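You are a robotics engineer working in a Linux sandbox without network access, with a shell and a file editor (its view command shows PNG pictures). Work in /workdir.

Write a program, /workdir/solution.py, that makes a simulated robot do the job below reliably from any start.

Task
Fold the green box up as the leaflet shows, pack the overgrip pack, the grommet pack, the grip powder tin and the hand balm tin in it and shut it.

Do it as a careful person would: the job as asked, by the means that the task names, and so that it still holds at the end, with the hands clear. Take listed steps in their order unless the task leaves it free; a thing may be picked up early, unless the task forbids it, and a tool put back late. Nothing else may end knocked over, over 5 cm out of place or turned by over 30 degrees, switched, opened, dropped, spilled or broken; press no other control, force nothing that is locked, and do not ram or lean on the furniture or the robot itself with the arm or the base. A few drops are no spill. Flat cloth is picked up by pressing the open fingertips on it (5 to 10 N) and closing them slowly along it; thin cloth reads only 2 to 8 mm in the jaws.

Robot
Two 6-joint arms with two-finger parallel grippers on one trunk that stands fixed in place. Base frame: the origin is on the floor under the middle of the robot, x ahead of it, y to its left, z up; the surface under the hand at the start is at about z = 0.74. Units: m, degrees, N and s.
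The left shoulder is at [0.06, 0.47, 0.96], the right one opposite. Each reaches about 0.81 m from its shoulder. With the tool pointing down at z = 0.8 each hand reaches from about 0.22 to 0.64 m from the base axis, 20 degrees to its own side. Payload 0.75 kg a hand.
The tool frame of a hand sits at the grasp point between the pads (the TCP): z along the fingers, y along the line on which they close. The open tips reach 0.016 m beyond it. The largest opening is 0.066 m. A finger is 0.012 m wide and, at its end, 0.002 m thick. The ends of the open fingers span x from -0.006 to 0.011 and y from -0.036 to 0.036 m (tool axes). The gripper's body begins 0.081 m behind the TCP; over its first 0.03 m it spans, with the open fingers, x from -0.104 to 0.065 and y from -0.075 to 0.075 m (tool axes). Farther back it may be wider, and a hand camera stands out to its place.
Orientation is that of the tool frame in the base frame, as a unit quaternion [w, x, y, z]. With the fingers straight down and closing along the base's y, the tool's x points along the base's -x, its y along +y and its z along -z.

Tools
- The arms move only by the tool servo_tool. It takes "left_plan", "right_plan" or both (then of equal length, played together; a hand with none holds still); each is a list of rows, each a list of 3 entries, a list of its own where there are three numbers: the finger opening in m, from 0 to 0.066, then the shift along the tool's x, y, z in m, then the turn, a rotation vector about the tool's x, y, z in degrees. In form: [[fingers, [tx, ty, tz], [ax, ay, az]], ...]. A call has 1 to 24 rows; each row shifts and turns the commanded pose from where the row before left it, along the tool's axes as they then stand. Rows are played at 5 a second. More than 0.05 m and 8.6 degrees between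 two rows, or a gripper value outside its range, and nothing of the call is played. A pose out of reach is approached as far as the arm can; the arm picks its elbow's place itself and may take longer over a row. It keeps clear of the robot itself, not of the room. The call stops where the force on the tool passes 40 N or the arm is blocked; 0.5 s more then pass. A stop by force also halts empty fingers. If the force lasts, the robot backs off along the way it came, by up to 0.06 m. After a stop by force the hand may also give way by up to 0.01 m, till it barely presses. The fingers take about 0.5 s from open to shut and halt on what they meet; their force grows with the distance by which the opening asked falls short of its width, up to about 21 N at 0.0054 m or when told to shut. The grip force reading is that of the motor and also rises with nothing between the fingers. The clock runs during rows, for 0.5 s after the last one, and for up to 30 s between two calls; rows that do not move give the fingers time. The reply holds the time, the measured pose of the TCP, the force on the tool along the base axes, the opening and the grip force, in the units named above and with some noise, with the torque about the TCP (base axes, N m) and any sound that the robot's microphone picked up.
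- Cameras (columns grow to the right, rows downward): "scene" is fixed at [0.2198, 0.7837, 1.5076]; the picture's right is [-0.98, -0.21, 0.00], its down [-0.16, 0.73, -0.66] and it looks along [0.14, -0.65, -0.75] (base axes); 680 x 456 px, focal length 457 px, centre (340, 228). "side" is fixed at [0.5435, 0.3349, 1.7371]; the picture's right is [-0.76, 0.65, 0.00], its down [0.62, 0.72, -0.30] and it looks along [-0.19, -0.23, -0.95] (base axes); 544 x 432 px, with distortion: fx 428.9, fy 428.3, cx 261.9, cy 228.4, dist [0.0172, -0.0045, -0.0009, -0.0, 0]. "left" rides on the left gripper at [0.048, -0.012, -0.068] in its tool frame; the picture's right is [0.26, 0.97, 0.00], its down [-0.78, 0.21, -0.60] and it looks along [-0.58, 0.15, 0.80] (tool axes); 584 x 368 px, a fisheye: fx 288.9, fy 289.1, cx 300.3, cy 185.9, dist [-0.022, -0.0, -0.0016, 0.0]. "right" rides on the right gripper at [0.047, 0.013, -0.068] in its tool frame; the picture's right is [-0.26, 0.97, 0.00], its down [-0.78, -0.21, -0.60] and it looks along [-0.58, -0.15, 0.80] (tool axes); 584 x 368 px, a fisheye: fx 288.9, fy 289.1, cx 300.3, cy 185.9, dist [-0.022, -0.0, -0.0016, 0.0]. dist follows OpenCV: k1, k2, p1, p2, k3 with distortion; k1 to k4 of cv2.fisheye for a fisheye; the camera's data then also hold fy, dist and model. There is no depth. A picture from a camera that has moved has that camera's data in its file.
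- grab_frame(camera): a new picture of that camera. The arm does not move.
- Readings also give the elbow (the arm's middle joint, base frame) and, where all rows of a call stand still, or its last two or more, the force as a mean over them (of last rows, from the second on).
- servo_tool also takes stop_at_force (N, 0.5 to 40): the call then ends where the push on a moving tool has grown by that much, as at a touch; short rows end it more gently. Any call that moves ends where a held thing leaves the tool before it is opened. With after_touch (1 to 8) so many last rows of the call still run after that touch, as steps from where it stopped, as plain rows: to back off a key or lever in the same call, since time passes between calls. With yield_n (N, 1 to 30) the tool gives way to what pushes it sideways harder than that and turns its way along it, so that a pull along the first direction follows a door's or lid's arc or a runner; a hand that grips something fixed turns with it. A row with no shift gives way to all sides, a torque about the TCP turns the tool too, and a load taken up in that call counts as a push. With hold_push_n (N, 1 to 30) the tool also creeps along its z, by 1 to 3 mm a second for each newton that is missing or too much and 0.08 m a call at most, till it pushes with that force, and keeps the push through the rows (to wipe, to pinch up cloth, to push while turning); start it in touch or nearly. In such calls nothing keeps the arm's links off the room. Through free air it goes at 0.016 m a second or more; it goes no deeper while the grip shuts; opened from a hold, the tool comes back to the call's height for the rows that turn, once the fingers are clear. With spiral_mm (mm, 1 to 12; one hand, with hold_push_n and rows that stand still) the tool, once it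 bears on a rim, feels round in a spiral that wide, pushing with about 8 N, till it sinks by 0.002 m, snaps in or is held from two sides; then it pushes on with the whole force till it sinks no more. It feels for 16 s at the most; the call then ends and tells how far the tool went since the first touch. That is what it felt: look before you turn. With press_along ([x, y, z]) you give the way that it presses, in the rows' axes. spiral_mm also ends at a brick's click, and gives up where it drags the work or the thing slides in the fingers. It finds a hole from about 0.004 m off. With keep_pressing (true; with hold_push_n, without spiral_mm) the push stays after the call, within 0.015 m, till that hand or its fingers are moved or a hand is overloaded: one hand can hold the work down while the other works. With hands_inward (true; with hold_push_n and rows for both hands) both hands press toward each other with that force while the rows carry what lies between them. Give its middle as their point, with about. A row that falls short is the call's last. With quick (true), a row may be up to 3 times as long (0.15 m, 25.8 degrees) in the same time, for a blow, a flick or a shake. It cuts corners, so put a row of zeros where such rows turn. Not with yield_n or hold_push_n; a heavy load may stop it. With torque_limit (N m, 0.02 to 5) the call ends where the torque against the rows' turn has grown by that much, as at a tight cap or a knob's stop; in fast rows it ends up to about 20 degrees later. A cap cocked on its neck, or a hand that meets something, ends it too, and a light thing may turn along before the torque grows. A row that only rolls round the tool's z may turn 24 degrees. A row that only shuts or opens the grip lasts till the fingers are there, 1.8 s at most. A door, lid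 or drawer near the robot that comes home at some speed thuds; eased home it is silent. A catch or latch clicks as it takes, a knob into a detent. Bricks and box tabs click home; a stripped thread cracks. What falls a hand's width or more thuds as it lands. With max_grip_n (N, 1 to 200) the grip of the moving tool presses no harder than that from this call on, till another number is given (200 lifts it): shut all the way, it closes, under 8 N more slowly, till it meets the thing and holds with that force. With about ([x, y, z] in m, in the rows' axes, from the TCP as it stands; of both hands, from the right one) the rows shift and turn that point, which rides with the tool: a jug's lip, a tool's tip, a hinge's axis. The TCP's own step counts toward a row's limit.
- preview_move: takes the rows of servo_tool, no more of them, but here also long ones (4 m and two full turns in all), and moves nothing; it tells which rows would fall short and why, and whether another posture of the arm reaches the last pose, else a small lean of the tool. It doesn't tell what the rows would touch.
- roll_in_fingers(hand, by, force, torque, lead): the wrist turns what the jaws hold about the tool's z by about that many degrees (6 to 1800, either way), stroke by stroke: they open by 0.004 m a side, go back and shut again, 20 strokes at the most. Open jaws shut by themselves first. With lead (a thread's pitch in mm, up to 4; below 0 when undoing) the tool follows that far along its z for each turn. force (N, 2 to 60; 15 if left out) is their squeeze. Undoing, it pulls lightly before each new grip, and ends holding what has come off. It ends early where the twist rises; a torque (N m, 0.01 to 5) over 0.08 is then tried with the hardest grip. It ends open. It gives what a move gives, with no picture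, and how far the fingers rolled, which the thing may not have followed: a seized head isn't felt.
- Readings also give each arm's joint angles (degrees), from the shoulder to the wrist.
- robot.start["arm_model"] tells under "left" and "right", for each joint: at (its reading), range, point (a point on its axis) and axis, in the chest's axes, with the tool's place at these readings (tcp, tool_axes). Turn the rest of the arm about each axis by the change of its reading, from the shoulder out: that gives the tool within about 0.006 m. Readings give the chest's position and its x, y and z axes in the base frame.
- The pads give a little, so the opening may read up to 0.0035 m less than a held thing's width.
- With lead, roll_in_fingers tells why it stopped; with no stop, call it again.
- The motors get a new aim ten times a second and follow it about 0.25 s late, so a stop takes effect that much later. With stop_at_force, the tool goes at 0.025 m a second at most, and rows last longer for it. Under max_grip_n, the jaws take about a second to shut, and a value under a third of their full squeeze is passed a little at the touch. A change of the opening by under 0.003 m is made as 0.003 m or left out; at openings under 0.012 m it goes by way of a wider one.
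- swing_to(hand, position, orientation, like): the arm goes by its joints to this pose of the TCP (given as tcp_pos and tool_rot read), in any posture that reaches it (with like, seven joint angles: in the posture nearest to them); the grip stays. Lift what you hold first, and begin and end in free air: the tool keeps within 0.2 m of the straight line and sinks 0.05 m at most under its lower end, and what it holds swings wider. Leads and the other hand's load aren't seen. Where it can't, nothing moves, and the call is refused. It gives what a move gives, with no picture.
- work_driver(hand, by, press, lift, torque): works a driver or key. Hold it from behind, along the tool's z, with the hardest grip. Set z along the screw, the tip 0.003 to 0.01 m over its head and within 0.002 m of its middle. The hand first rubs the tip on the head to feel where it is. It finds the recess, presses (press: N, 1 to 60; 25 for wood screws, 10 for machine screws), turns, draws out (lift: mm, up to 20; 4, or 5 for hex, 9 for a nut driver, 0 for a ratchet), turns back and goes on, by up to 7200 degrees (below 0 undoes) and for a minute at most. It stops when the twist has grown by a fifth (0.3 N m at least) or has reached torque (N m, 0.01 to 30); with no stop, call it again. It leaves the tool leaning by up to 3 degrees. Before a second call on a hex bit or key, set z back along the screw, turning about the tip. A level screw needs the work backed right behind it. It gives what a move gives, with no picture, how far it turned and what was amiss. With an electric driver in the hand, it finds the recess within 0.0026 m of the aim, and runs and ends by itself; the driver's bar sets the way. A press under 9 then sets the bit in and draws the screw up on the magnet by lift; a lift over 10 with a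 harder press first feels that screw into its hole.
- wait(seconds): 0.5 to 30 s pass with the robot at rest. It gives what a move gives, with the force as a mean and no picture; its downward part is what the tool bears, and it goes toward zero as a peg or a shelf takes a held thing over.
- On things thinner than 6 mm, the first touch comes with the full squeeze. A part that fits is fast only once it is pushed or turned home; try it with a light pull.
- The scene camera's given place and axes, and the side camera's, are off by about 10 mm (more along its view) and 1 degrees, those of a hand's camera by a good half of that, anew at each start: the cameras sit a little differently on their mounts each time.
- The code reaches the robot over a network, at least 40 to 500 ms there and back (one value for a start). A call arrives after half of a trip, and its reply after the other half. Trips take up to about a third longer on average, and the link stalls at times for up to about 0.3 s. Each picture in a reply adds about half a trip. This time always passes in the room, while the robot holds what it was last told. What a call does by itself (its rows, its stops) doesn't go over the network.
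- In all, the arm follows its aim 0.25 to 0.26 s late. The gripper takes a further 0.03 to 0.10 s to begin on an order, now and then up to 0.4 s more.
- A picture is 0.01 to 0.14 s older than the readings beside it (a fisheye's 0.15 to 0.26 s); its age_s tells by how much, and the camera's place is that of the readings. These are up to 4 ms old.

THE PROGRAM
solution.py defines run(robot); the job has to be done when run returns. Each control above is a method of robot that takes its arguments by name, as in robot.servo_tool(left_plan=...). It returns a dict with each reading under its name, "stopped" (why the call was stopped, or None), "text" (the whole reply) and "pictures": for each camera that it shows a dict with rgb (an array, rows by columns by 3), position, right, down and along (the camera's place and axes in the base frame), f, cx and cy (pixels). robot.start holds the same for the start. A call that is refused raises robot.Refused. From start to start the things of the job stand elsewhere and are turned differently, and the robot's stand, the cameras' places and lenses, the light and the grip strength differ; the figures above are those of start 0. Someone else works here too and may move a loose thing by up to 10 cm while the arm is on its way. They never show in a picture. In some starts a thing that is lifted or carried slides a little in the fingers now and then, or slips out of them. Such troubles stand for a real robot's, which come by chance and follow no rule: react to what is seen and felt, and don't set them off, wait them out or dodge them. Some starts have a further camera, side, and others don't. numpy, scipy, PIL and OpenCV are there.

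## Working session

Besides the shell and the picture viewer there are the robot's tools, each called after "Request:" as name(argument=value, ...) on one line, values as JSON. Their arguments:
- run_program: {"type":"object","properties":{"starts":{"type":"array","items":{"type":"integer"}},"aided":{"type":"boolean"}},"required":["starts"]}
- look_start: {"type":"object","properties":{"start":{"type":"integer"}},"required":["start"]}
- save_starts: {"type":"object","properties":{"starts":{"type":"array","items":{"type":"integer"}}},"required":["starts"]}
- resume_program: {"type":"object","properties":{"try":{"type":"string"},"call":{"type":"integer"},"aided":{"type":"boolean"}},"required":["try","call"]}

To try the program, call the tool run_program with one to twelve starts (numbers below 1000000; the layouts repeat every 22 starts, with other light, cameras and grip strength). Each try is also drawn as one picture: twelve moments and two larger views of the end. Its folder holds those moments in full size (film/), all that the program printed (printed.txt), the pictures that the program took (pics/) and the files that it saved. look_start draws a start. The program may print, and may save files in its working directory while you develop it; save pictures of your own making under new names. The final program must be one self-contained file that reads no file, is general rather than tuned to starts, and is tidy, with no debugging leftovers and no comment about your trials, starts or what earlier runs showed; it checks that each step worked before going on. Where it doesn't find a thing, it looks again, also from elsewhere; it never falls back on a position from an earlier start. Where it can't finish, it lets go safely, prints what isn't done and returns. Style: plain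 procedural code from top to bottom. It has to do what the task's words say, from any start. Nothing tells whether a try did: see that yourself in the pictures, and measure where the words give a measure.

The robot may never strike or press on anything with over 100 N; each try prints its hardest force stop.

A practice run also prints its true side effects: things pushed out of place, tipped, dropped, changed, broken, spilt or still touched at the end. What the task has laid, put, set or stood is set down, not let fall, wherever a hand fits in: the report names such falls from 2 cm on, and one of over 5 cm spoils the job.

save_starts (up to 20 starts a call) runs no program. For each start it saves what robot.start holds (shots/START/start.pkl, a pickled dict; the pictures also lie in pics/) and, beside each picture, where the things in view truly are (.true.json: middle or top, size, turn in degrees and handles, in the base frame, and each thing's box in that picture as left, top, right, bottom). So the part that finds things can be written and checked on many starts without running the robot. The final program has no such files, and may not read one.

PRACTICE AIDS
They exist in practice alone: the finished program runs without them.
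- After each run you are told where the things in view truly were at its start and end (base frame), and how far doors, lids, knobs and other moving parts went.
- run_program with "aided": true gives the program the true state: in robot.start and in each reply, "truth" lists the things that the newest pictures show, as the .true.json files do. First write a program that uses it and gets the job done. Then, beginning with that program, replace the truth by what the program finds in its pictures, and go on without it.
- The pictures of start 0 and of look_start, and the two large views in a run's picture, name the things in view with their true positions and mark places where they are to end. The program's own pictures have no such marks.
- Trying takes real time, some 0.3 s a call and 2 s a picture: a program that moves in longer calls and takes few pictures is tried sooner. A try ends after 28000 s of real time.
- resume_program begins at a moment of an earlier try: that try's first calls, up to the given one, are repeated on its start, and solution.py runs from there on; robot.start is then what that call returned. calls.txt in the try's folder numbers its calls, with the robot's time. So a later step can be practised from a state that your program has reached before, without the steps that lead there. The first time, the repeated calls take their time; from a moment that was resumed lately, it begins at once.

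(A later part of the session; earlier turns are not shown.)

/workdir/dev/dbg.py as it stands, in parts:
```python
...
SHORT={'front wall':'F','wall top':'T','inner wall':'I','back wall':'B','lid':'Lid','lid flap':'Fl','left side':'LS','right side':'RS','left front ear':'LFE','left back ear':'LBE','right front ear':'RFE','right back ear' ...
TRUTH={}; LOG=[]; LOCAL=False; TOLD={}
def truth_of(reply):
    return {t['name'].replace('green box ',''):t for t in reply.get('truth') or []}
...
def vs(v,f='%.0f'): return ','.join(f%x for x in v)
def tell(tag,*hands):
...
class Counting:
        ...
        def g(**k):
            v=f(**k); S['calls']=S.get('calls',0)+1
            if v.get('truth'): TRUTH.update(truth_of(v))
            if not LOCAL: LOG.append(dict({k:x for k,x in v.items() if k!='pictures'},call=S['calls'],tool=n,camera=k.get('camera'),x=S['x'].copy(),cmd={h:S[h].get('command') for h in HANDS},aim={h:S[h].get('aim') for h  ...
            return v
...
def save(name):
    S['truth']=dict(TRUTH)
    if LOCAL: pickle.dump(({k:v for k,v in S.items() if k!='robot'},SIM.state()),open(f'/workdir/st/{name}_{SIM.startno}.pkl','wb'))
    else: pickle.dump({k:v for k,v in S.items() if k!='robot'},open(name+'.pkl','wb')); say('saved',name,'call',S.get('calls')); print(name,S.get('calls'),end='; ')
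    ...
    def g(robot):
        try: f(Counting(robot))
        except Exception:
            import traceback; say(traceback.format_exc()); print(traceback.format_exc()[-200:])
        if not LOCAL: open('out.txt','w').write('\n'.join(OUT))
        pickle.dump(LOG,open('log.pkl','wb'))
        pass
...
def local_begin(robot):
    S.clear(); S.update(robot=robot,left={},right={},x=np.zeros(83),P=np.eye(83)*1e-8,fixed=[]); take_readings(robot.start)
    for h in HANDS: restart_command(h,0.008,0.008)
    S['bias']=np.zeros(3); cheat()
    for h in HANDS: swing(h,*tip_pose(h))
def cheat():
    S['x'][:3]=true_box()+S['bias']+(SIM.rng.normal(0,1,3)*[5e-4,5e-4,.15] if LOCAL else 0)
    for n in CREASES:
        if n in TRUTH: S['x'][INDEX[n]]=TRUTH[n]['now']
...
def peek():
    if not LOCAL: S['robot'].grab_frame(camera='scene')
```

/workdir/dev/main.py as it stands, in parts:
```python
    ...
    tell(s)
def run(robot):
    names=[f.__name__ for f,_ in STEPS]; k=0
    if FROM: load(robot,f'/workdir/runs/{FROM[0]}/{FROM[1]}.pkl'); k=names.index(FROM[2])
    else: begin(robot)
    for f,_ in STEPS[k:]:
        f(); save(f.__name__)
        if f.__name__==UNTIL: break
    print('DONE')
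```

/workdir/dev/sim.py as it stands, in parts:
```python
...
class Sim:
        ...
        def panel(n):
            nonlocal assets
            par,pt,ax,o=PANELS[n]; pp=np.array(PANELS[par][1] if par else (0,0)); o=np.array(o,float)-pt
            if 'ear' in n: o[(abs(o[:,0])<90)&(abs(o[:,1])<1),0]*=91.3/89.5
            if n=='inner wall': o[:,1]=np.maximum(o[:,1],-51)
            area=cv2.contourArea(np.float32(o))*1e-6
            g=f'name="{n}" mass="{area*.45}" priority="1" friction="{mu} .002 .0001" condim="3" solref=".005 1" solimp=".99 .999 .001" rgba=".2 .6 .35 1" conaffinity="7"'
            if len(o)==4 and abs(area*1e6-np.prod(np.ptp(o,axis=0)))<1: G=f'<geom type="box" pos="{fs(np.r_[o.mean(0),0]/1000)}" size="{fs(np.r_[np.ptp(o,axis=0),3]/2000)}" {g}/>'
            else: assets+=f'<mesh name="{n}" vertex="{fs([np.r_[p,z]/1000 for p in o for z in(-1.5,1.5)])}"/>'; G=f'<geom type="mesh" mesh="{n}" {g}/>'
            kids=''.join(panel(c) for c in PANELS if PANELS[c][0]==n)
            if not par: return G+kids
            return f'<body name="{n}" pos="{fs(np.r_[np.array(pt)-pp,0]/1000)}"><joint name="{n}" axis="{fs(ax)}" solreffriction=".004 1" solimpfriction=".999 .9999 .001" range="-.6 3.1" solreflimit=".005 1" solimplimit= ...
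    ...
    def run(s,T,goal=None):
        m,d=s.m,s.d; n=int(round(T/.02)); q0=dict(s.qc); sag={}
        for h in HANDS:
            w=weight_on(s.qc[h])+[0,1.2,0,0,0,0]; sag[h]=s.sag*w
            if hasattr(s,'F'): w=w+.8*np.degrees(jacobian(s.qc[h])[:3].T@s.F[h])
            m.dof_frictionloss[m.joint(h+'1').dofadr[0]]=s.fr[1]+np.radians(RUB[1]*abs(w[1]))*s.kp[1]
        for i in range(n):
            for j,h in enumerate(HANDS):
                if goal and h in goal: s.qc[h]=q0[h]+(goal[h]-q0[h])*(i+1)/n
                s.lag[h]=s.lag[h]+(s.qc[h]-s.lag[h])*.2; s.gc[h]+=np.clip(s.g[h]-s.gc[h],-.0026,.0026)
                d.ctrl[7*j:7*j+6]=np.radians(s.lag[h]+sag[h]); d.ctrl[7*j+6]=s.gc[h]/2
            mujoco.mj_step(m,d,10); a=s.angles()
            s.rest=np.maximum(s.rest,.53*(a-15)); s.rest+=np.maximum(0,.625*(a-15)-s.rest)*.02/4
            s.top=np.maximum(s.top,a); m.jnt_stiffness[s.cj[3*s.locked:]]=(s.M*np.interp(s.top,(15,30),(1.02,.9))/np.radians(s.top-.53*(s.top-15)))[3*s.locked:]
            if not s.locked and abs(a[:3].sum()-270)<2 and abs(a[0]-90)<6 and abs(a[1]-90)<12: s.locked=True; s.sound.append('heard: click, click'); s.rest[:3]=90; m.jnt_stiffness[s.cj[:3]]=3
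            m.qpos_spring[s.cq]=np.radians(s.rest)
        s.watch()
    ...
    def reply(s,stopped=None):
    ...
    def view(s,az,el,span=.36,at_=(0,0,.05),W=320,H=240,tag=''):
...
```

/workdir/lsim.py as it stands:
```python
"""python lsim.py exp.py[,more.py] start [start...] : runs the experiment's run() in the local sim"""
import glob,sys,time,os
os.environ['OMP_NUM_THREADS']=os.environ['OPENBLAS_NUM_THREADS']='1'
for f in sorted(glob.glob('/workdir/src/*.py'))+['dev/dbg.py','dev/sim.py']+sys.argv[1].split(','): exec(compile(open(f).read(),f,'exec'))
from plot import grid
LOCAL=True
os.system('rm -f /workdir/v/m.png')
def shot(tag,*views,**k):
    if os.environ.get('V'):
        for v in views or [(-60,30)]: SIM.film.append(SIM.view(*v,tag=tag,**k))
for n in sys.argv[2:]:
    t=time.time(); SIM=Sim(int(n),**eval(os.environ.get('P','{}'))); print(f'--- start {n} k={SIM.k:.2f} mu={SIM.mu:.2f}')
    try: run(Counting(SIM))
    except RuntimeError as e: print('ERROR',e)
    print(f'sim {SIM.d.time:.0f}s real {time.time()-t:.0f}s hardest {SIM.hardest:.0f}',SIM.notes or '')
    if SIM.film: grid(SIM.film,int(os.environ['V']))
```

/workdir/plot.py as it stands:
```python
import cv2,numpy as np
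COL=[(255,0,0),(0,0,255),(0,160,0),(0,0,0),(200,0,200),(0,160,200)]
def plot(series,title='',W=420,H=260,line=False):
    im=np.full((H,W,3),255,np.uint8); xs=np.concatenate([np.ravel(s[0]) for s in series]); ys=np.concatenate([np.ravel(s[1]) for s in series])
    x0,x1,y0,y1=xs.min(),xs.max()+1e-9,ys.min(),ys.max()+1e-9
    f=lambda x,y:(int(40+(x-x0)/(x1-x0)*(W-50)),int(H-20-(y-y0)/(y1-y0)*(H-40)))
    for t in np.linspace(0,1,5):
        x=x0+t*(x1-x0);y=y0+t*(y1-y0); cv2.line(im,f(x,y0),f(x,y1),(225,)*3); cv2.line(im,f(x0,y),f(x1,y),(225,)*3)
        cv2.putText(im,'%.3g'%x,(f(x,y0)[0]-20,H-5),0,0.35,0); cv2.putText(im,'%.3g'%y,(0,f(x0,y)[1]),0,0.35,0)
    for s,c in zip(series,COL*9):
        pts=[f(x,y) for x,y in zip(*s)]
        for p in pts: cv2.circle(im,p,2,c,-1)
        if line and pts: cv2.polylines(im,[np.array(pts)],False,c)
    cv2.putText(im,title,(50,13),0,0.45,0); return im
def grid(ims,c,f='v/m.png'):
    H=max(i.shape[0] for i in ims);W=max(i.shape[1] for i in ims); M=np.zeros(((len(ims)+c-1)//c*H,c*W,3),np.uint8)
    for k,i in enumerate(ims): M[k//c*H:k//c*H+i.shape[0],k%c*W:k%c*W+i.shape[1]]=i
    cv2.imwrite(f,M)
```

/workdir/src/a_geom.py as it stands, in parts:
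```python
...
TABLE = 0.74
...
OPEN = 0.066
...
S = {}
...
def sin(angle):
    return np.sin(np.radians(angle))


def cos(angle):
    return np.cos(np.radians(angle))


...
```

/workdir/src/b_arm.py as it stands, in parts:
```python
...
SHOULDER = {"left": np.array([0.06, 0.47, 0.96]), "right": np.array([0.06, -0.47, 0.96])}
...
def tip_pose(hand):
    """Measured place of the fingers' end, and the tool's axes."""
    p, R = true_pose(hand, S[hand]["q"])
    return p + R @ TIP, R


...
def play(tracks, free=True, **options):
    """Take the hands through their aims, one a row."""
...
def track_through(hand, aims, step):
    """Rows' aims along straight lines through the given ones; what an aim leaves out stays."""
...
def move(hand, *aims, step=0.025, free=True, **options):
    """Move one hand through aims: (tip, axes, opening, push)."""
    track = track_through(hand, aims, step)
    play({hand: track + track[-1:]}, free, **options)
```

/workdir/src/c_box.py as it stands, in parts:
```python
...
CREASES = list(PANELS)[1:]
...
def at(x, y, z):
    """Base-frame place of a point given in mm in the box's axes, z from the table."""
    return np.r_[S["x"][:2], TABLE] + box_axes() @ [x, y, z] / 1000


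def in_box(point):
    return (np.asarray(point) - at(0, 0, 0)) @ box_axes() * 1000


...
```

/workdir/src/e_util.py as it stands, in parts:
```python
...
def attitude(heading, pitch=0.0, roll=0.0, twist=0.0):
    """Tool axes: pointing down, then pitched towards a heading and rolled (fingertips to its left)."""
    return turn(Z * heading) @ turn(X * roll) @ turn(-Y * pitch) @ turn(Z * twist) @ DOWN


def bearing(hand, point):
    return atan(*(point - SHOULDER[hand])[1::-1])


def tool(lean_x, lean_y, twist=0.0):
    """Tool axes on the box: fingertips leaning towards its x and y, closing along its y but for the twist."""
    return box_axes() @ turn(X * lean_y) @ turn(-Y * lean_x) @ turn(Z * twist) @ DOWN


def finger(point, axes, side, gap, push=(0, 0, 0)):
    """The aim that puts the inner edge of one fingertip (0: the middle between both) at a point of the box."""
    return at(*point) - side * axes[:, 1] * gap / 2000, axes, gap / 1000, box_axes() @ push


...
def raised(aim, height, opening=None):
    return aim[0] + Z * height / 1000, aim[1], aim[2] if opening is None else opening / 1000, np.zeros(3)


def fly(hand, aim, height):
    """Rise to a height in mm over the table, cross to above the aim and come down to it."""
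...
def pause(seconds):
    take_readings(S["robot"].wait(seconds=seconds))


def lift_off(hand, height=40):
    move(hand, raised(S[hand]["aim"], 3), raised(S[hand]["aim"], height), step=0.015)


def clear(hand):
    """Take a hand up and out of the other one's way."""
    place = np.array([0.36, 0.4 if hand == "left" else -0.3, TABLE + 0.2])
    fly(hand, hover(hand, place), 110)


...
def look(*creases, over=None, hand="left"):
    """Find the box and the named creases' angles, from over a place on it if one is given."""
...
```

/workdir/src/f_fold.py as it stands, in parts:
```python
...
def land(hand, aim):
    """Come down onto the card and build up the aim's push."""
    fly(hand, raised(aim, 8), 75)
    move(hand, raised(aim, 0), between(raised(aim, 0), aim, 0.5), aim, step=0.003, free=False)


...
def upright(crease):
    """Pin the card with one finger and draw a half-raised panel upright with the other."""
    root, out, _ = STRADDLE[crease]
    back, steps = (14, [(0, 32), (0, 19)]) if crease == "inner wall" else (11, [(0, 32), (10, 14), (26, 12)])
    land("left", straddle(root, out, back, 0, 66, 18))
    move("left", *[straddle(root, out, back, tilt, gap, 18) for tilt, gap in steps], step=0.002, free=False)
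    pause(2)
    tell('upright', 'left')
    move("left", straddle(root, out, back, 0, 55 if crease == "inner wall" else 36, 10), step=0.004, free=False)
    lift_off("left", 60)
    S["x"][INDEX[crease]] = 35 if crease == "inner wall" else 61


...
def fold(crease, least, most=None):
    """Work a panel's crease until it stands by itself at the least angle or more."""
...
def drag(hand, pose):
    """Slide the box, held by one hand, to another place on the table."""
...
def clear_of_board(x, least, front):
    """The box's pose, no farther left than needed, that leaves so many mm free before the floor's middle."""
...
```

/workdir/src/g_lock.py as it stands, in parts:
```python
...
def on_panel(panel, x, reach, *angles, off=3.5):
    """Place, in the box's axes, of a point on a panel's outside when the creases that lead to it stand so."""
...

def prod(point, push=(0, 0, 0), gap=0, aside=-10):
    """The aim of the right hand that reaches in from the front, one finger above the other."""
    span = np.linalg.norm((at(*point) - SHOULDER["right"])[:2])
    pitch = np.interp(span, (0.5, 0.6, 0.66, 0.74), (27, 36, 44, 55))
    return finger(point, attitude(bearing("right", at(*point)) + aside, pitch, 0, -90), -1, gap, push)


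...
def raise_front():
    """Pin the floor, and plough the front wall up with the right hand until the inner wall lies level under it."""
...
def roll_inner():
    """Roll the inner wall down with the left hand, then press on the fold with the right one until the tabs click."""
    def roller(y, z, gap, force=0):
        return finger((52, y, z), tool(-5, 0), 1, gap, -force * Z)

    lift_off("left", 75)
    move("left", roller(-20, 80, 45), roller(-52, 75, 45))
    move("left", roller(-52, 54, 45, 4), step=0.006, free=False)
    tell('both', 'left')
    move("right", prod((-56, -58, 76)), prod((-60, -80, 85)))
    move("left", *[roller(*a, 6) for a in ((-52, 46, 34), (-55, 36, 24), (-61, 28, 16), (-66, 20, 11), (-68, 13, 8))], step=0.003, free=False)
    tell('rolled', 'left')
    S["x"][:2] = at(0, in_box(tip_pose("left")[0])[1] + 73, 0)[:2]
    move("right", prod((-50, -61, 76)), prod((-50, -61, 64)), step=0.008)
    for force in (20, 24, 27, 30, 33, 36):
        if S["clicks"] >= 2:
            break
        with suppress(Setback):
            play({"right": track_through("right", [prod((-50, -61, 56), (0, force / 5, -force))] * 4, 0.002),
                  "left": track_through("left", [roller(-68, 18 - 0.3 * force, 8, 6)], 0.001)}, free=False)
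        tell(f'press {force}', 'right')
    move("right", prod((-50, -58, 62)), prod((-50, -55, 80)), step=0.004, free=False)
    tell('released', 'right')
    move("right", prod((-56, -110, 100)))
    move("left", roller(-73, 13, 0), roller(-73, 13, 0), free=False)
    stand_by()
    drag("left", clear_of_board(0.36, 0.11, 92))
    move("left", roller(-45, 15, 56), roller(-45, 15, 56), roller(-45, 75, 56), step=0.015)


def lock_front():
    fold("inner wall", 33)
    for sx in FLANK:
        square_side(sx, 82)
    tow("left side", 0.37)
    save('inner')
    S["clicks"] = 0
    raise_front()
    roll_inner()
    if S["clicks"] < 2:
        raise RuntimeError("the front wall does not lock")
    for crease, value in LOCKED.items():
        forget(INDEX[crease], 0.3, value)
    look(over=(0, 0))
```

```bash
cd /workdir
python - <<'E'
s=open('dev/sim.py').read()
s=s.replace("""            kids=''.join(panel(c)""","""            if n=='inner wall': G+=f'<geom type="box" pos="0 -.0515 0" size=".06 .0025 .0015" {g.replace(n,"tab").replace("mass=","user=")} mass="0"/>'
            kids=''.join(panel(c)""")
s=s.replace("""            if not s.locked and abs(""","""            tg=m.geom('tab').id; on=not(abs(a[:3].sum()-270)<2.5 or s.locked); m.geom_contype[tg]=on; m.geom_conaffinity[tg]=7*on
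            if not s.locked and abs(""")
open('dev/sim.py','w').write(s)
s=open('src/g_lock.py').read()
a=s.index('    lift_off("left", 75)'); b=s.index('    move("right", prod((-50, -61, 76))')
s=s[:a]+'''    def rolling(dip, slack=0):
        y, z = -70 + 42 * cos(dip - 3), 57 - 42 * sin(dip - 3)
        return roller(y, z, y + 79 + slack, 4 * cos(dip))

    lift_off("left", 95)
    move("left", roller(-30, 98, 60))
    move("left", rolling(-25, 12), rolling(0, 12), rolling(20, 8), step=0.006, free=False)
    tell('both', 'left'); shot('both', (180, 10, .3))
    move("right", prod((-56, -58, 76)), prod((-60, -80, 85)))
    move("left", *map(rolling, (30, 42, 54, 66)), step=0.003, free=False)
    tell('rolling', 'left'); shot('both', (180, 10, .3))
    move("left", roller(-62, 13, 17), roller(-68, 13, 8), *[roller(-73, 13, 0)] * 6, step=0.002, free=False)
    tell('rolled', 'left'); shot('both', (180, 10, .3))
    S["x"][:2] = at(0, in_box(tip_pose("left")[0])[1] + 78 - 500 * S["left"]["opening"], 0)[:2]
'''+s[b:]
a=s.index('            play({"right": track'); b=s.index("        tell(f'press")
s=s[:a]+'''            move("right", *[prod((-50, -61, 56), (0, force / 5, -force))] * 4, step=0.002, free=False)
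'''+s[b:]
s=s.replace('''    move("left", roller(-73, 13, 0), roller(-73, 13, 0), free=False)\n''','')
s=s.replace('''    fold("inner wall", 33)\n''','''    fold("inner wall", 41)\n''')
open('src/g_lock.py','w').write(s)
s=open('src/f_fold.py').read()
s=s.replace("(14, [(0, 32), (0, 19)])","(16, [(0, 34), (8, 19)])").replace("35 if crease ==","47 if crease ==")
open('src/f_fold.py','w').write(s)
open('dev/l0.py','w').write('''
def glance(hand,creases): cheat(); tell('look'); return True
def search_table(name):
    t=TRUTH['goods board' if name=='board' else name]; S[name]=(np.r_[t['centre'][:2],.748],t['yaw'])
def spot(name,pics,place,spread):
    t=TRUTH[name]; return np.array(t['centre'])-Z*.01+SIM.rng.normal(0,.001,3)*[1,1,0],t['yaw'],1
def picture(n): pause(.5)
def tell_spot(n,p,h,c): tell(f'spot {n} {vs(in_box(p))}')
def place(pose,**tops):
    inv={v:k for k,v in SHORT.items()}; d=SIM.d; a=SIM.m.joint('box').qposadr[0]
    d.qpos[a:a+7]=[pose[0],pose[1],.7415,cos(pose[2]/2),0,0,sin(pose[2]/2)]
    for k,t in tops.items():
        for n in ({'S':['LS','RS'],'FE':['LFE','RFE'],'BE':['LBE','RBE'],'W':['LW','RW']}.get(k,[k])):
            i=CREASES.index(inv[n]); SIM.top[i]=t; SIM.rest[i]=.605*(t-15); d.qpos[SIM.cq[i]]=np.radians(min(90 if k=='S' else 200,SIM.rest[i]+(t-SIM.rest[i])/9))
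    SIM.run(.3); TRUTH.update(truth_of(SIM.reply())); cheat()
''')
open('dev/l1.py','w').write('''
def run(robot):
    local_begin(robot); search_table('board'); clear('right')
    r=(.7,1.1,.9,1.35)[SIM.startno%4]; SIM.M[2]=SIM.M[0]*.85/r**.5; SIM.M[1]=SIM.M[2]*r; print('T/I',r)
    place(clear_of_board(.37,.2,215),**eval(os.environ.get('C','dict(S=145,FE=150,BE=150)')),**{'T' if r<1 else 'I':62}); TOLD.update({SHORT[n]:TRUTH[n]['now'] for n in SHORT if n in TRUTH})
    upright('inner wall'); look(); S['x'][:2]+=SIM.rng.normal(0,.0015,2)
    raise_front(); roll_inner(); tell(f"END clicks {S['clicks']}")
''')
E
cat flt; (python lsim.py dev/l0.py,dev/l1.py 0 1 > v/a.txt & python lsim.py dev/l0.py,dev/l1.py 2 3; wait; cat v/a.txt) | cut -c1-150
```

```text
#!/bin/bash
sed 's/.FE.T:[0-9]*//g; s/[FI].[LR]FE:[0-9]*//g; s/R-*1.T:[0-9]*//g; s/  */ /g' | cut -c1-${1:-170}
--- start 2 k=0.14 mu=0.41
T/I 0.9
[8] upright: T=72 I=11 LFE=73 LBE=73 RFE=73 RBE=73 x=369 y=291 yaw=-8 |l miss -1,-2,-0 g19/1 |F/L1:14 L-1/tab:2  
[10] look: T=38 I=1 y=297  
[17] roof: F=89 T=60 I=6 LS=73 RS=73 LFE=111 RFE=111 |r miss 3,0,2 g-2/15 |floor/L1:24 I/R-1:6 I/LFE:2 I/RFE:2  
[20] both: F=84 T=81 I=25 LS=92 RS=92 LFE=109 RFE=108 |l miss -0,0,5 g57/1 |I/L1:13 floor/LFE:2 floor/RFE:1 I/LFE:17 I/RFE:9 B/LBE:2 B/RBE:2  
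[22] rolling: F=88 T=77 I=77 LS=88 RS=88 LFE=90 RFE=90 y=299 |l miss 0,1,1 g28/2 |I/L1:3 F/L-1:1 F/LFE:1 F/RFE:1 LFE/T:2 RFE/T:2 I/LFE:3 I/RFE:3  
[23] rolled: F=90 T=75 I=106 |l miss 1,0,2 g9/21 |I/L1:22 F/L-1:21 I/LFE:5 I/RFE:5  
REACH right -50,-61,56 q 73,68,41,-32,19,128
[24] press 20:  |r miss 1,1,-1 g-2/16 |I/L1:22 F/L-1:21 F/RFE:1 I/LFE:5 I/RFE:5  
REACH right -50,-61,56 q 73,68,41,-32,19,128
[24] press 24:  |r miss 1,1,-1 g-2/16 |I/L1:22 F/L-1:21 F/RFE:1 I/LFE:5 I/RFE:5  
REACH right -50,-61,56 q 73,68,41,-32,19,128
[24] press 27:  |r miss 1,1,-1 g-2/16 |I/L1:22 F/L-1:21 F/RFE:1 I/LFE:5 I/RFE:5  
REACH right -50,-61,56 q 73,68,41,-32,19,128
[24] press 30:  |r miss 1,1,-1 g-2/16 |I/L1:22 F/L-1:21 F/RFE:1 I/LFE:5 I/RFE:5  
REACH right -50,-61,56 q 73,68,41,-32,19,128
[24] press 33:  |r miss 1,1,-1 g-2/16 |I/L1:22 F/L-1:21 F/RFE:1 I/LFE:5 I/RFE:5  
REACH right -50,-61,56 q 73,68,41,-32,19,128
[24] press 36:  |r miss 1,1,-1 g-2/16 |I/L1:22 F/L-1:21 F/RFE:1 I/LFE:5 I/RFE:5  
[25] released: y=297 |r miss 2,-2,1 g-2/16 |I/L1:22 F/L-1:21 I/LFE:5 I/RFE:5  
[29] END clicks 2: T=90 I=90 RS=90 x=361 y=165  
sim 76s real 12s hardest 29 
--- start 3 k=0.13 mu=0.40
T/I 1.35
[8] upright: T=11 I=78 LFE=73 LBE=73 RFE=73 RBE=73 x=370 y=200 yaw=-8 |l miss 1,-2,-0 g19/0 |F/L1:20 I/L-1:2 L-1/tab:1  
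[10] look: T=1 I=42 y=205  
[17] roof: F=90 T=8 I=68 LS=73 RS=73 LFE=102 RFE=102 |r miss 1,-0,1 g-2/15 |floor/L1:24 I/R-1:6 I/LFE:3 I/RFE:3  
[20] both: T=10 I=103 LS=84 RS=84 LFE=90 RFE=90 |l miss -1,1,-1 g57/0 |I/L1:2 L1/tab:1  
[22] rolling: T=17 I=132 LS=87 RS=87 x=371 |l miss 1,1,3 g28/3 |I/L1:7 F/L-1:2 F/LFE:4 F/RFE:5 LFE/T:7 RFE/T:7 I/LFE:17 I/RFE:19  
[23] rolled: T=49 LS=88 RS=88 LBE=77 RBE=77 x=368 |l miss -1,-0,1 g7/23 |I/L1:8 F/L-1:12 I/LFE:1 I/RFE:1  
[25] press 20: F=79 T=41 I=141 LFE=101 RFE=92 y=209 |r miss -0,-0,-1 g-3/14 |L1/RFE:23 F/L-1:24 I/R-1:18 LFE/R-1:1 F/I:29 F/tab:69 I/RFE:90 RFE/tab:11
[26] press 24:  |r miss -0,1,-2 g-3/13 |L1/RFE:23 F/L-1:24 LFE/R1:1 I/R-1:20 LFE/R-1:1 F/I:29 F/tab:68 I/RFE:89 RFE/tab:11  
[27] press 27:  |r miss -0,0,-2 g-3/13 |L1/RFE:23 F/L-1:25 LFE/R1:2 I/R-1:26 F/I:28 F/tab:66 I/RFE:87 RFE/tab:11  
[28] press 30:  |r miss -0,1,-2 g-3/13 |L1/RFE:23 F/L-1:24 LFE/R1:2 I/R-1:25 F/I:28 F/tab:67 I/RFE:88 RFE/tab:11  
[29] press 33:  |r miss -0,1,-2 g-3/12 |L1/RFE:23 F/L-1:24 LFE/R1:2 I/R-1:30 F/I:28 F/tab:66 I/RFE:87 RFE/tab:11  
[30] STOP: LFE=99 force 
[30] press 36:  |r miss 0,0,0 g-2/15 |L1/RFE:24 F/L-1:23 I/R-1:9 F/I:28 F/tab:67 I/LFE:1 I/RFE:86 RFE/tab:13 force 
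[31] released: LS=87 |r miss 0,-1,-3 g-2/16 |L1/RFE:24 F/L-1:23 F/I:29 F/tab:71 I/LFE:1 I/RFE:89 RFE/tab:13  
[35] END clicks 0: F=46 T=37 I=137 LS=84 RS=84 LFE=96 RFE=96 x=354 y=127 yaw=-6  
sim 86s real 14s hardest 41 
--- start 0 k=0.17 mu=0.41
T/I 0.7
[8] upright: T=74 I=9 LFE=73 LBE=73 RFE=73 RBE=73 x=370 y=200 yaw=-8 |l miss -0,-3,-0 g19/1 |F/L1:19 L-1/tab:2  
[10] look: T=40 I=1 y=204  
[17] roof: F=82 T=70 I=7 LS=74 RS=74 LFE=107 RFE=107 |r miss 1,-0,0 g-2/15 |floor/L1:22 floor/L-1:4 I/R-1:6 I/LFE:3 I/RFE:2  
[20] both: F=76 T=88 I=21 LS=91 RS=91 LFE=90 RFE=89 |l miss 1,-3,8 g58/3 |I/L1:5 L1/tab:9 F/L-1:12 I/LFE:14 I/RFE:14  
[22] STOP: F=79 T=83 I=28 y=201 force 
ERROR force
sim 55s real 7s hardest 41 
--- start 1 k=0.16 mu=0.53
T/I 1.1
[8] upright: T=13 I=75 LFE=73 LBE=73 RFE=73 RBE=73 x=370 y=199 yaw=-8 |l miss -1,-1,-1 g19/0 |F/L1:18 L-1/tab:3  
[10] look: T=1 I=39 y=204  
[17] roof: F=96 T=7 I=54 LS=72 RS=72 LFE=107 RFE=107 |r miss 1,0,4 g-2/15 |floor/L1:19 floor/L-1:1 I/R-1:8 F/LFE:1 F/RFE:1 I/LFE:3 I/RFE:3  
[20] STOP: T=10 I=64 LS=74 RS=74 LFE=111 RFE=111 force 
ERROR force
sim 50s real 6s hardest 43 
```

```bash
cd /workdir && sed -i 's/^    place(clear_of_board/    for _ in range(3): place(clear_of_board/' dev/l1.py && cat > par <<'E'
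#!/bin/bash
# par files starts... : two at a time
f=$1; shift; printf '%s\n' "$@" | xargs -P2 -I{} sh -c "python lsim.py $f {} > v/o_{}.txt 2>&1"; for s in "$@"; do cat v/o_$s.txt; done
E
chmod +x par; P="dict(mu=.6)" ./par dev/l0.py,dev/l1.py 0 1 6 3 | grep -v -e REACH -e 'press [3]' -e 'press 27' -e upright -e look -e released| ./flt 150
```

```text
--- start 0 k=0.17 mu=0.60
T/I 0.7
[17] roof: F=77 T=83 I=7 |r miss 1,0,-3 g-2/15 |floor/L1:23 floor/L-1:5 I/R-1:4 
[20] both: F=68 T=93 I=10 LS=89 RS=89 |l miss -1,-7,7 g60/10 |L1/tab:10 L-1/T:17 
[22] rolling: F=53 T=75 I=1 B=-2 Lid=-1 LS=87 RS=72 RFE=74 x=374 y=227 tilt=36 |l miss 0,-6,3 g29/6 |L1/RFE:11 L-1/T:4 I/L-1:4 
[23] rolled: F=58 T=77 I=-1 RS=70 RFE=76 y=219 tilt=44 |l miss 1,-0,8 g27/24 |L1/RFE:37 L-1/T:14 I/L-1:10 
[25] press 20: T=71 I=9 x=371 y=208 tilt=55 |r miss 1,-0,-1 g-3/13 |L1/RFE:30 I/L-1:33 R-1/tab:24 
[26] press 24: I=10 y=205 tilt=57 |r miss 1,-1,-4 g-3/13 |L1/RFE:29 I/L-1:29 L-1/tab:4 R-1/tab:27 
[35] END clicks 0: F=36 T=54 I=1 B=-1 Lid=0 LS=85 RS=75 RFE=73 x=388 y=156 yaw=-14 tilt=0 
sim 87s real 11s hardest 41 
--- start 1 k=0.16 mu=0.60
T/I 1.1
[17] roof: F=90 T=13 I=71 LFE=91 RFE=91 |r miss 2,-2,-1 g-2/15 |floor/L1:22 floor/L-1:4 I/R-1:7 
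[20] both: I=100 |l miss -1,-1,-1 g57/0 |I/L1:4 
[22] rolling: T=18 I=130 |l miss -0,2,2 g29/4 |I/L1:10 F/L-1:3 
[23] rolled: T=49 I=132 LS=88 RS=88 RBE=88 y=204 |l miss -1,0,0 g6/21 |I/L1:47 F/L-1:46 
[25] press 20: T=55 I=124 LBE=87 x=368 y=202 |r miss 1,-0,1 g-3/13 |I/L1:24 F/L-1:20 
[26] press 24: LS=90 |r miss 1,-0,1 g-3/13 |I/L1:22 F/L-1:24 
[35] END clicks 0: F=52 T=32 I=78 LS=87 LFE=89 RFE=89 x=358 y=122 
sim 88s real 15s hardest 37 
--- start 6 k=0.16 mu=0.60
T/I 0.9
[17] roof: F=89 T=63 I=7 LFE=93 RFE=93 |r miss -0,-1,-0 g-2/15 |floor/L1:17 I/R-1:5 
[20] both: F=84 T=82 I=28 LS=89 RS=89 LFE=89 RFE=89 |l miss -1,-1,1 g57/0 |I/L1:4 
[22] rolling: F=90 T=93 I=57 LS=90 RS=90 y=204 |l miss 0,-1,4 g28/2 |I/L1:5 F/L-1:1 
[23] rolled: T=90 I=73 |l miss 2,2,7 g20/19 |I/L1:24 F/L-1:17 floor/tab:22 
[25] press 20: T=87 I=78 |r miss 0,-2,-2 g-2/14 |I/L1:23 F/L-1:18 floor/tab:38 
[26] press 24: I=80 |r miss 0,-1,-2 g-3/14 |I/L1:24 F/L-1:18 floor/tab:43 
[35] END clicks 2: T=90 x=361 y=114 
sim 87s real 12s hardest 37 
--- start 3 k=0.13 mu=0.60
T/I 1.35
[17] roof: F=90 T=12 I=76 LFE=90 RFE=90 |r miss 3,-2,-2 g-2/15 |floor/L1:22 floor/L-1:4 I/R-1:6 
[20] both: I=100 |l miss -0,-2,0 g57/0 |I/L1:3 
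[22] rolling: T=17 I=132 |l miss -0,2,2 g29/4 |I/L1:9 F/L-1:2 
[23] rolled: T=42 I=140 LS=88 RS=88 LBE=87 RBE=86 x=367 |l miss -2,-1,1 g6/23 |I/L1:46 F/L-1:45 
[25] press 20: T=55 I=125 LS=89 RBE=85 y=200 |r miss -1,1,1 g-3/13 |I/L1:24 F/L-1:26 
[26] press 24: |r miss -0,1,1 g-3/12 |I/L1:24 F/L-1:26 
[35] END clicks 0: F=52 T=28 I=82 LS=87 RS=87 LFE=88 RFE=88 x=359 y=118 yaw=-7 
sim 88s real 17s hardest 35 
```

```bash
cd /workdir && python - <<'E'
s=open('src/g_lock.py').read()
a=s.index('def prod'); b=s.index('def lock_front')
s=s[:a]+'''def prod(point, push=(0, 0, 0), gap=0, aside=-10, upper=False):
    """The aim of the right hand that reaches in from the front, its lower or upper fingertip at a point."""
    span = np.linalg.norm((at(*point) - SHOULDER["right"])[:2])
    pitch = np.interp(span, (0.5, 0.6, 0.66, 0.74), (27, 36, 44, 57))
    return finger(point, attitude(bearing("right", at(*point)) + aside, pitch, 0, -90), 2 * upper - 1, gap, push)


def stand_by():
    """Hold the right hand ready before the box, out of the left one's way."""
    fly("right", (np.array([0.33, -0.17, TABLE + 0.13]), attitude(65, 20), OPEN, 0 * Z), 110)


def raise_front():
    """Pin the floor, and plough the front wall up with the right hand until its top lies between the fingers."""
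    def plough(wall, inner, reach, force, gap):
        push = force * np.array([0, sin(wall + inner), cos(wall + inner)])
        return prod(on_panel("inner wall", -56, reach, wall, 9, inner), push, gap, upper=True)

    land("left", finger((0, 25, 3.5), tool(0, -20), 0, 0, -20 * Z))
    fly("right", prod((-56, -195, 15)), 70)
    gap = 17 / prod((-56, -78, 44))[1][2, 1]
    stages = ((0, 10, 36, 0, 0), (3, 44, 15, 2, 0), (20, 48, 11, 3, 0), (38, 48, 11, 3, 0), (56, 48, 11, 3, gap),
              (74, 48, 13, 3, gap))
    move("right", *[plough(*stage) for stage in stages], prod((-56, -78, 45), (0, 3, -4), gap), step=0.006, free=False)
    tell('roof', 'right'); shot('both', (180, 10, .3))


def roller(y, z, gap, force=0):
    """The left hand's aim astride the front wall, with its inner fingertip at a place."""
    return finger((52, y, z), tool(-5, 0), 1, gap, -force * Z)


def roll_inner():
    """Roll the inner wall down with the left hand and pinch it to the front wall."""
    def rolling(dip, slack=0):
        return roller(40 * cos(dip) - 70, 57 - 40 * sin(dip), 40 * cos(dip) + 9 + slack, 4 * cos(dip))

    lift_off("left", 95)
    move("left", roller(-32, 98, 62))
    move("left", rolling(-28, 14), rolling(-3, 14), rolling(17, 8), step=0.006, free=False)
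    tell('both', 'left'); shot('both', (180, 10, .3))
    lift_off("right", 35)
    move("left", *map(rolling, (27, 39, 51, 63)), step=0.003, free=False)
    tell('rolling', 'left'); shot('both', (180, 10, .3))
    for gap in (18, 0, 0):
        height = min(in_box(tip_pose("left")[0])[2], 30)
        move("left", *[roller(-73 + gap * 0.65, height, gap, -2)] * 4, step=0.002, free=False)
        tell('rolled', 'left')
    S["x"][:2] = at(0, in_box(tip_pose("left")[0])[1] + 78 - 500 * S["left"]["opening"], 0)[:2]


def press_tabs():
    """Press on the wall's fold with the right hand until the tabs click into the floor."""
    height = in_box(tip_pose("left")[0])[2]
    for force in (20, 24, 27, 30, 33):
        if S["clicks"] >= 2:
            break
        if force == 20:
            move("right", prod((-50, -61, 80)), prod((-50, -61, 64)), step=0.008)
        play({"right": track_through("right", [prod((-50, -61, 56), (0, force / 5, -force))] * 4, 0.002),
              "left": track_through("left", [roller(-69, height - 0.2 * force, 8, 4)], 0.001)}, free=False)
        tell(f'press {force}', 'right', 'left')
    move("right", raised(S["right"]["aim"], 6), raised(S["right"]["aim"], 24), step=0.004, free=False)
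    move("right", prod((-56, -110, 105)))


def tow_front():
    """Draw the box by its front wall to where the right hand packs it."""
    move("left", *[roller(-73, 16, 0)] * 2, free=False)
    stand_by()
    drag("left", clear_of_board(0.36, 0.11, 92))
    move("left", roller(-45, 18, 56), roller(-45, 18, 56), roller(-45, 75, 56), step=0.015)


'''+s[b:]
s=s.replace('''    roll_inner()
    if S["clicks"] < 2:
        raise RuntimeError("the front wall does not lock")
''','''    roll_inner()
    press_tabs()
    if S["clicks"] < 2:
        raise RuntimeError("the front wall does not lock")
    tow_front()
''')
open('src/g_lock.py','w').write(s)
s=open('dev/l1.py').read().replace("roll_inner();","roll_inner(); press_tabs();")
open('dev/l1.py','w').write(s)
E
P="dict(mu=.6)" ./par dev/l0.py,dev/l1.py 0 1 2 3 | grep -v  -e 'press [3]' -e upright -e look -e released -e '^sim' | ./flt 130
```

```text
--- start 0 k=0.17 mu=0.60
T/I 0.7
[17] roof: F=91 T=63 LFE=96 RFE=96 |r miss -6,9,15 g25/1 |floor/L1:23 floor/L-1:6 
[20] both: T=94 I=13 LS=91 RS=91 x=372 |l miss -0,-1,0 g55/0 |I/L1:7 
[22] rolling: F=89 T=96 I=54 LFE=90 RFE=90 y=197 |l miss 1,-1,2 g28/2 |I/L1:7 F/L-1:2 
[23] rolled: T=95 I=66 |l miss 1,0,2 g21/11 |I/L1:12 F/L-1:11 floor/tab:8 
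[24] rolled: I=68 B=1 x=370 y=194 |l miss 0,0,1 g20/24 |I/L1:26 F/L-1:24 floor/tab:25 
[25] rolled: T=93 y=192 tilt=2 |l miss 2,-2,3 g19/24 |I/L1:26 F/L-1:26 floor/tab:28 
[27] press 20: T=91 I=72 B=-0 tilt=0 |r miss -0,-1,-2 g-3/13 |l miss 1,4,-1 g19/24 |I/L1:26 F/L-1:22 floor/tab:34 
[28] press 24: |r miss -1,-1,-3 g-3/12 |l miss 1,4,-0 g19/24 |I/L1:27 F/L-1:21 floor/tab:34 
[29] press 27: |r miss -1,-0,-3 g-3/12 |l miss 2,4,0 g19/24 |I/L1:29 F/L-1:19 floor/tab:37 
[33] END clicks 0: T=87 I=79 
--- start 1 k=0.16 mu=0.60
T/I 1.1
[17] roof: F=92 T=8 I=61 LFE=111 RFE=111 |r miss -4,2,6 g26/6 |floor/L1:22 floor/L-1:4 I/R1:6 F/R-1:19 
[20] both: F=90 T=13 I=101 LFE=90 RFE=91 x=372 y=205 |l miss -1,-1,-1 g55/0 |I/L1:4 
[22] rolling: T=17 I=131 y=203 |l miss 0,3,2 g28/3 |I/L1:10 F/L-1:1 
[23] rolled: T=22 I=132 y=199 |l miss 0,0,1 g23/19 |I/L1:19 F/L-1:19 
[24] rolled: T=37 I=131 LS=87 yaw=-9 |l miss 0,-1,1 g14/21 |I/L1:22 F/L-1:22 
[25] rolled: T=48 RS=89 y=201 |l miss 1,-2,-0 g8/21 |I/L1:23 F/L-1:24 
[27] press 20: T=52 I=127 LS=89 LBE=88 RBE=88 LW=1 tilt=3 |r miss 2,1,1 g-3/12 |l miss 1,-3,-1 g10/9 |I/L1:9 F/L-1:11 I/R-1:5 
[28] press 24: T=57 I=123 B=-2 |r miss 2,1,0 g-3/12 |l miss 1,-3,-0 g10/10 |I/L1:11 F/L-1:10 I/R-1:3 
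[29] press 27: tilt=5 |r miss 1,1,-0 g-3/12 |l miss 1,-3,0 g10/11 |I/L1:11 F/L-1:13 I/R-1:5 
[33] END clicks 0: B=-0 x=370 y=198 yaw=-8 tilt=0 
--- start 2 k=0.14 mu=0.60
T/I 0.9
[17] roof: F=91 T=55 LFE=94 RFE=94 |r miss -3,6,15 g20/3 |floor/L1:23 floor/L-1:5 
[20] both: F=88 T=94 I=13 LS=90 RS=90 LFE=92 RFE=92 |l miss -1,-1,1 g55/0 |I/L1:5 
[22] rolling: F=89 I=57 LFE=90 RFE=90 x=371 y=290 |l miss 1,0,1 g27/1 |I/L1:5 
[23] rolled: I=68 y=288 |l miss 2,1,2 g21/10 |I/L1:11 F/L-1:10 floor/tab:10 
[24] rolled: T=90 I=73 |l miss 1,2,0 g19/20 |I/L1:21 F/L-1:20 floor/tab:17 
[25] rolled: T=88 I=76 y=286 |l miss 1,0,1 g19/20 |I/L1:21 F/L-1:20 floor/tab:18 
[27] press 20: T=83 I=83 |r miss 1,1,-1 g-3/14 |l miss 2,3,1 g18/20 |I/L1:24 F/L-1:19 floor/tab:43 
[28] press 24: |r miss 1,1,-1 g-3/13 |l miss 2,3,2 g17/20 |I/L1:25 F/L-1:18 floor/tab:49 
[29] press 27: I=85 |r miss 1,1,-1 g-3/13 |l miss 2,3,2 g17/20 |I/L1:26 F/L-1:18 floor/tab:50 
[33] END clicks 0: T=78 I=92 LS=89 RS=89 
--- start 3 k=0.13 mu=0.60
T/I 1.35
[17] roof: F=92 T=7 I=68 LFE=110 RFE=109 |r miss -4,1,5 g26/5 |floor/L1:22 floor/L-1:4 I/R1:5 F/R-1:16 
[20] both: F=90 T=11 I=102 LFE=90 RFE=90 |l miss 0,-2,0 g55/0 |I/L1:3 
[22] rolling: T=16 I=132 |l miss -0,2,2 g28/3 |I/L1:9 F/L-1:2 
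[23] rolled: T=22 y=198 |l miss -1,-1,2 g22/18 |I/L1:18 F/L-1:17 
[24] rolled: T=48 LS=89 RS=89 RBE=88 x=368 y=201 |l miss -2,-1,0 g8/23 |I/L1:16 F/L-1:21 
[25] rolled: LBE=87 LW=1 tilt=2 |l miss -1,-2,2 g8/23 |I/L1:15 F/L-1:16 
[27] press 20: F=80 T=39 I=143 LFE=101 RFE=92 RBE=86 x=366 y=204 yaw=-6 tilt=0 |r miss 1,-1,-0 g-3/13 |l miss -1,-1,-3 g15/23 |L1/
[28] press 24: |r miss 1,-1,-1 g-3/13 |l miss -1,-1,-2 g15/23 |L1/RFE:23 F/L-1:23 LFE/R1:1 I/R-1:20 LFE/R-1:7 F/I:35 F/tab:83 RFE/
[29] press 27: |r miss 2,-1,-1 g-3/13 |l miss -1,-1,-2 g15/23 |L1/RFE:24 F/L-1:21 LFE/R1:1 I/R-1:21 LFE/R-1:8 F/I:34 F/tab:80 RFE/
[33] END clicks 0: LS=87 LFE=99 
```

```bash
cd /workdir && cat > dev/l2.py <<'E'
def roll_inner(): pass
def press_tabs(): pass
mv=move
def move(hand,*aims,**k):
    if hand=='right' and len(aims)>5:
        mv(hand,*aims[:4],**k)
        for a in aims[4:]: mv(hand,a,**k); tell('st','right'); SIM.film.append(SIM.view(180,3,.2,at_=(-.05,-.08,.05)))
    else: mv(hand,*aims,**k)
def shot(*a,**k): pass
E
V=3 P="dict(mu=.6)" python lsim.py dev/l0.py,dev/l1.py,dev/l2.py 0 | grep ' st:' | cut -c1-200
```

```text
[17] st: F=37 T=73 I=6 |r miss 2,1,0 g25/1 |floor/L1:23 floor/L-1:5 I/R1:3  
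[18] st: F=53 |r miss 2,-2,-2 g25/1 |floor/L1:23 floor/L-1:5 I/R1:3  
[19] st: F=91 T=65 I=1 LFE=96 RFE=97 |r miss -6,9,15 g25/3 |floor/L1:23 floor/L-1:5 R-1/T:8 I/R-1:11 F/LFE:4 F/RFE:4 LFE/T:3 RFE/T:3  
```

View /workdir/v/m.png

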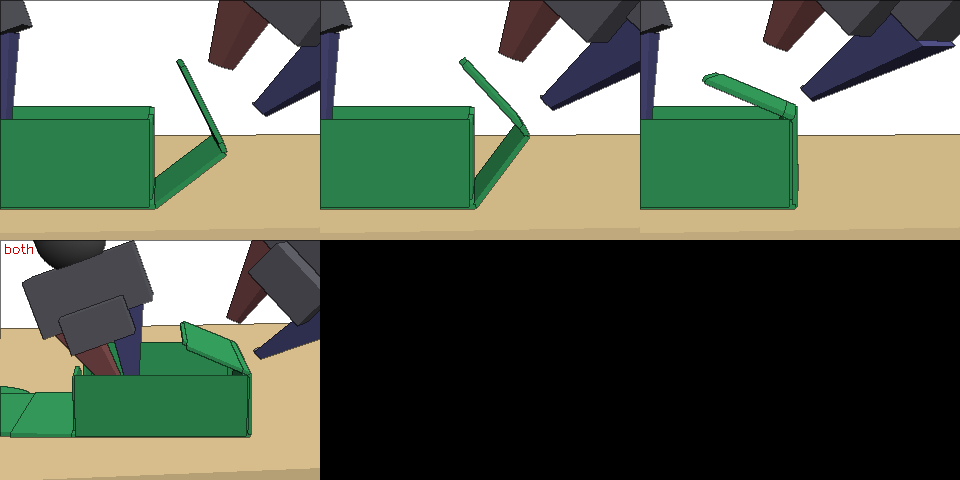

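```bash
cd /workdir && python - <<'E'
s=open('src/g_lock.py').read()
s=s.replace("aside=-10, upper=False):","aside=-10):").replace("its lower or upper fingertip at a point","one finger above the other").replace("2 * upper - 1, gap","-1, gap")
a=s.index('def raise_front'); b=s.index('def roller')
s=s[:a]+'''def raise_front():
    """Pin the floor, and plough the front wall up with the right hand until the inner wall lies level under it."""
    def plough(wall, inner, reach, force):
        push = force * np.array([0, sin(wall + inner), cos(wall + inner)])
        return prod(on_panel("inner wall", -56, reach, wall, 9, inner), push)

    land("left", finger((0, 25, 3.5), tool(0, -20), 0, 0, -20 * Z))
    fly("right", prod((-56, -195, 12)), 70)
    stages = ((0, 7, 36, 0), (3, 44, 15, 2), (20, 48, 11, 3), (38, 48, 11, 3), (56, 48, 11, 3), (74, 48, 13, 3),
              (87, 55, 18, 3), (92, 75, 22, 5))
    move("right", *[plough(*stage) for stage in stages], step=0.006, free=False)
    pause(2)
    tell('roof', 'right'); shot('both', (180, 10, .3))


'''+s[b:]
a=s.index('    for gap in (18, 0, 0)'); b=s.index('    S["x"][:2] = at(0, in_box(tip_pose("left")[0])[1] + 78')
s=s[:a]+'''    for gap in (18, 0, 0):
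        _, y, z = in_box(tip_pose("left")[0])
        move("left", *[roller(y - 3 + gap / 2, z - 1, gap)] * 4, step=0.002, free=False)
        peek(); tell('rolled', 'left')
'''+s[b:]
s=s.replace("""    save('inner')
    S["clicks"] = 0
""","""    save('inner')
    lock2()


def lock2():
    S["clicks"] = 0
""")
open('src/g_lock.py','w').write(s)
open('dev/m1.py','w').write('''
STEPS=((lock2,''),)+STEPS[4:]
''')
E
EXTRA=dev/m1.py UNTIL=lock2 ./mk 050_start1 inner lock2
```

```text
(no output)
```

Request:
resume_program(try="050_start1", call=360, aided=true)

```text
start 1: the program ran to its end; ended at 818 s after 27 calls; force stops 0; side effects: kit box front is still touched; kit box inner is still touched; picture: runs/051_start1/film.png
truly, at the start (base frame, m): green box middle [0.375, 0.03, 0.741], turned 4.0 degrees; overgrip pack middle [0.418, -0.375, 0.758], turned 148.0 degrees; green box inside top [0.374, 0.032, 0.743], turned 4.0 degrees; grommet pack middle [0.35, -0.332, 0.758], turned 148.0 degrees; grip powder tin middle [0.475, -0.287, 0.758], turned 148.0 degrees; hand balm tin middle [0.407, -0.244, 0.758], turned 148.0 degrees; green box left side middle [0.262, 0.022, 0.741], turned to -0.0 degrees (shut 90.0, open 0.0); green box front wall middle [0.382, -0.073, 0.741], turned to -0.0 degrees (shut 90.0, open 0.0); green box back wall middle [0.367, 0.133, 0.741], turned to -0.0 degrees (shut 90.0, open 0.0); goods board middle [0.415, -0.308, 0.746], turned 148.0 degrees; green box wall top middle [0.384, -0.103, 0.741], turned to -0.0 degrees (shut 90.0, open 0.0); green box left front ear middle [0.269, -0.08, 0.741], turned to -0.0 degrees (shut 90.0, open 0.0); green box right side middle [0.487, 0.038, 0.741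], turned to -0.0 degrees (shut 90.0, open 0.0); green box left back ear middle [0.255, 0.125, 0.741], turned to 0.0 degrees (shut 90.0, open 0.0); green box inner wall middle [0.386, -0.132, 0.741], turned to -0.0 degrees (shut 90.0, open 0.0); green box right front ear middle [0.494, -0.064, 0.741], turned to -0.0 degrees (shut 90.0, open 0.0)
truly, at the end (base frame, m): green box middle [0.36, 0.21, 0.741], turned -9.0 degrees; overgrip pack middle [0.418, -0.375, 0.758], turned 148.0 degrees; green box inside top [0.36, 0.212, 0.743], turned -9.0 degrees; grommet pack middle [0.35, -0.332, 0.758], turned 148.0 degrees; grip powder tin middle [0.475, -0.287, 0.758], turned 148.0 degrees; hand balm tin middle [0.407, -0.244, 0.758], turned 148.0 degrees; green box right front ear middle [0.404, 0.129, 0.768], turned to 89.5 degrees (shut 90.0, open 0.0); green box inner wall middle [0.349, 0.148, 0.77], turned to 79.7 degrees (shut 90.0, open 0.0); green box front wall middle [0.347, 0.134, 0.768], turned to 88.8 degrees (shut 90.0, open 0.0); green box wall top middle [0.347, 0.137, 0.795], turned to 85.3 degrees (shut 90.0, open 0.0); green box right side middle [0.445, 0.196, 0.768], turned to 90.2 degrees (shut 90.0, open 0.0); green box left front ear middle [0.291, 0.147, 0.768], turned to 89.6 degrees (shut 90.0, open 0.0); green box right back ear middle [0.428, 0.275, 0.768], turned to 87.1 degrees (shut 90.0, open 0.0); green box left side middle [0.274, 0.225, 0.768], turned to 90.3 degrees (shut 90.0, open 0.0); green box left back ear middle [0.316, 0.294, 0.768], turned to 86.2 degrees (shut 90.0, open 0.0); green box back wall middle [0.376, 0.312, 0.742], turned to 0.0 degrees (shut 90.0, open 0.0)
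truly, parts that move: green box left side turns from 90 (shut) to 0 (open) degrees: -0 at the start, -0 to 147.3 on the way, 90.3 at the end; green box front wall turns from 90 (shut) to 0 (open) degrees: -0 at the start, -2.5 to 90.7 on the way, 88.8 at the end; green box back wall turns from 90 (shut) to 0 (open) degrees: -0 at the start, -0.5 to 0.3 on the way, 0 at the end; green box wall top turns from 90 (shut) to 0 (open) degrees: -0 at the start, -0 to 97.5 on the way, 85.3 at the end; green box left front ear turns from 90 (shut) to 0 (open) degrees: -0 at the start, -25.8 to 147.2 on the way, 89.6 at the end; green box right side turns from 90 (shut) to 0 (open) degrees: -0 at the start, -0 to 144.1 on the way, 90.2 at the end; green box left back ear turns from 90 (shut) to 0 (open) degrees: 0 at the start, -26.2 to 148.6 on the way, 86.2 at the end; green box inner wall turns from 90 (shut) to 0 (open) degrees: -0 at the start, -0 to 79.7 on the way, 79.7 at the end
on.py", line 1527, in run
    f(); save(f.__name__)
    ~^^
  File "solution.py", line 1229, in lock2
    raise RuntimeError("the front wall does not lock")
RuntimeError: the front wall does not lock
```

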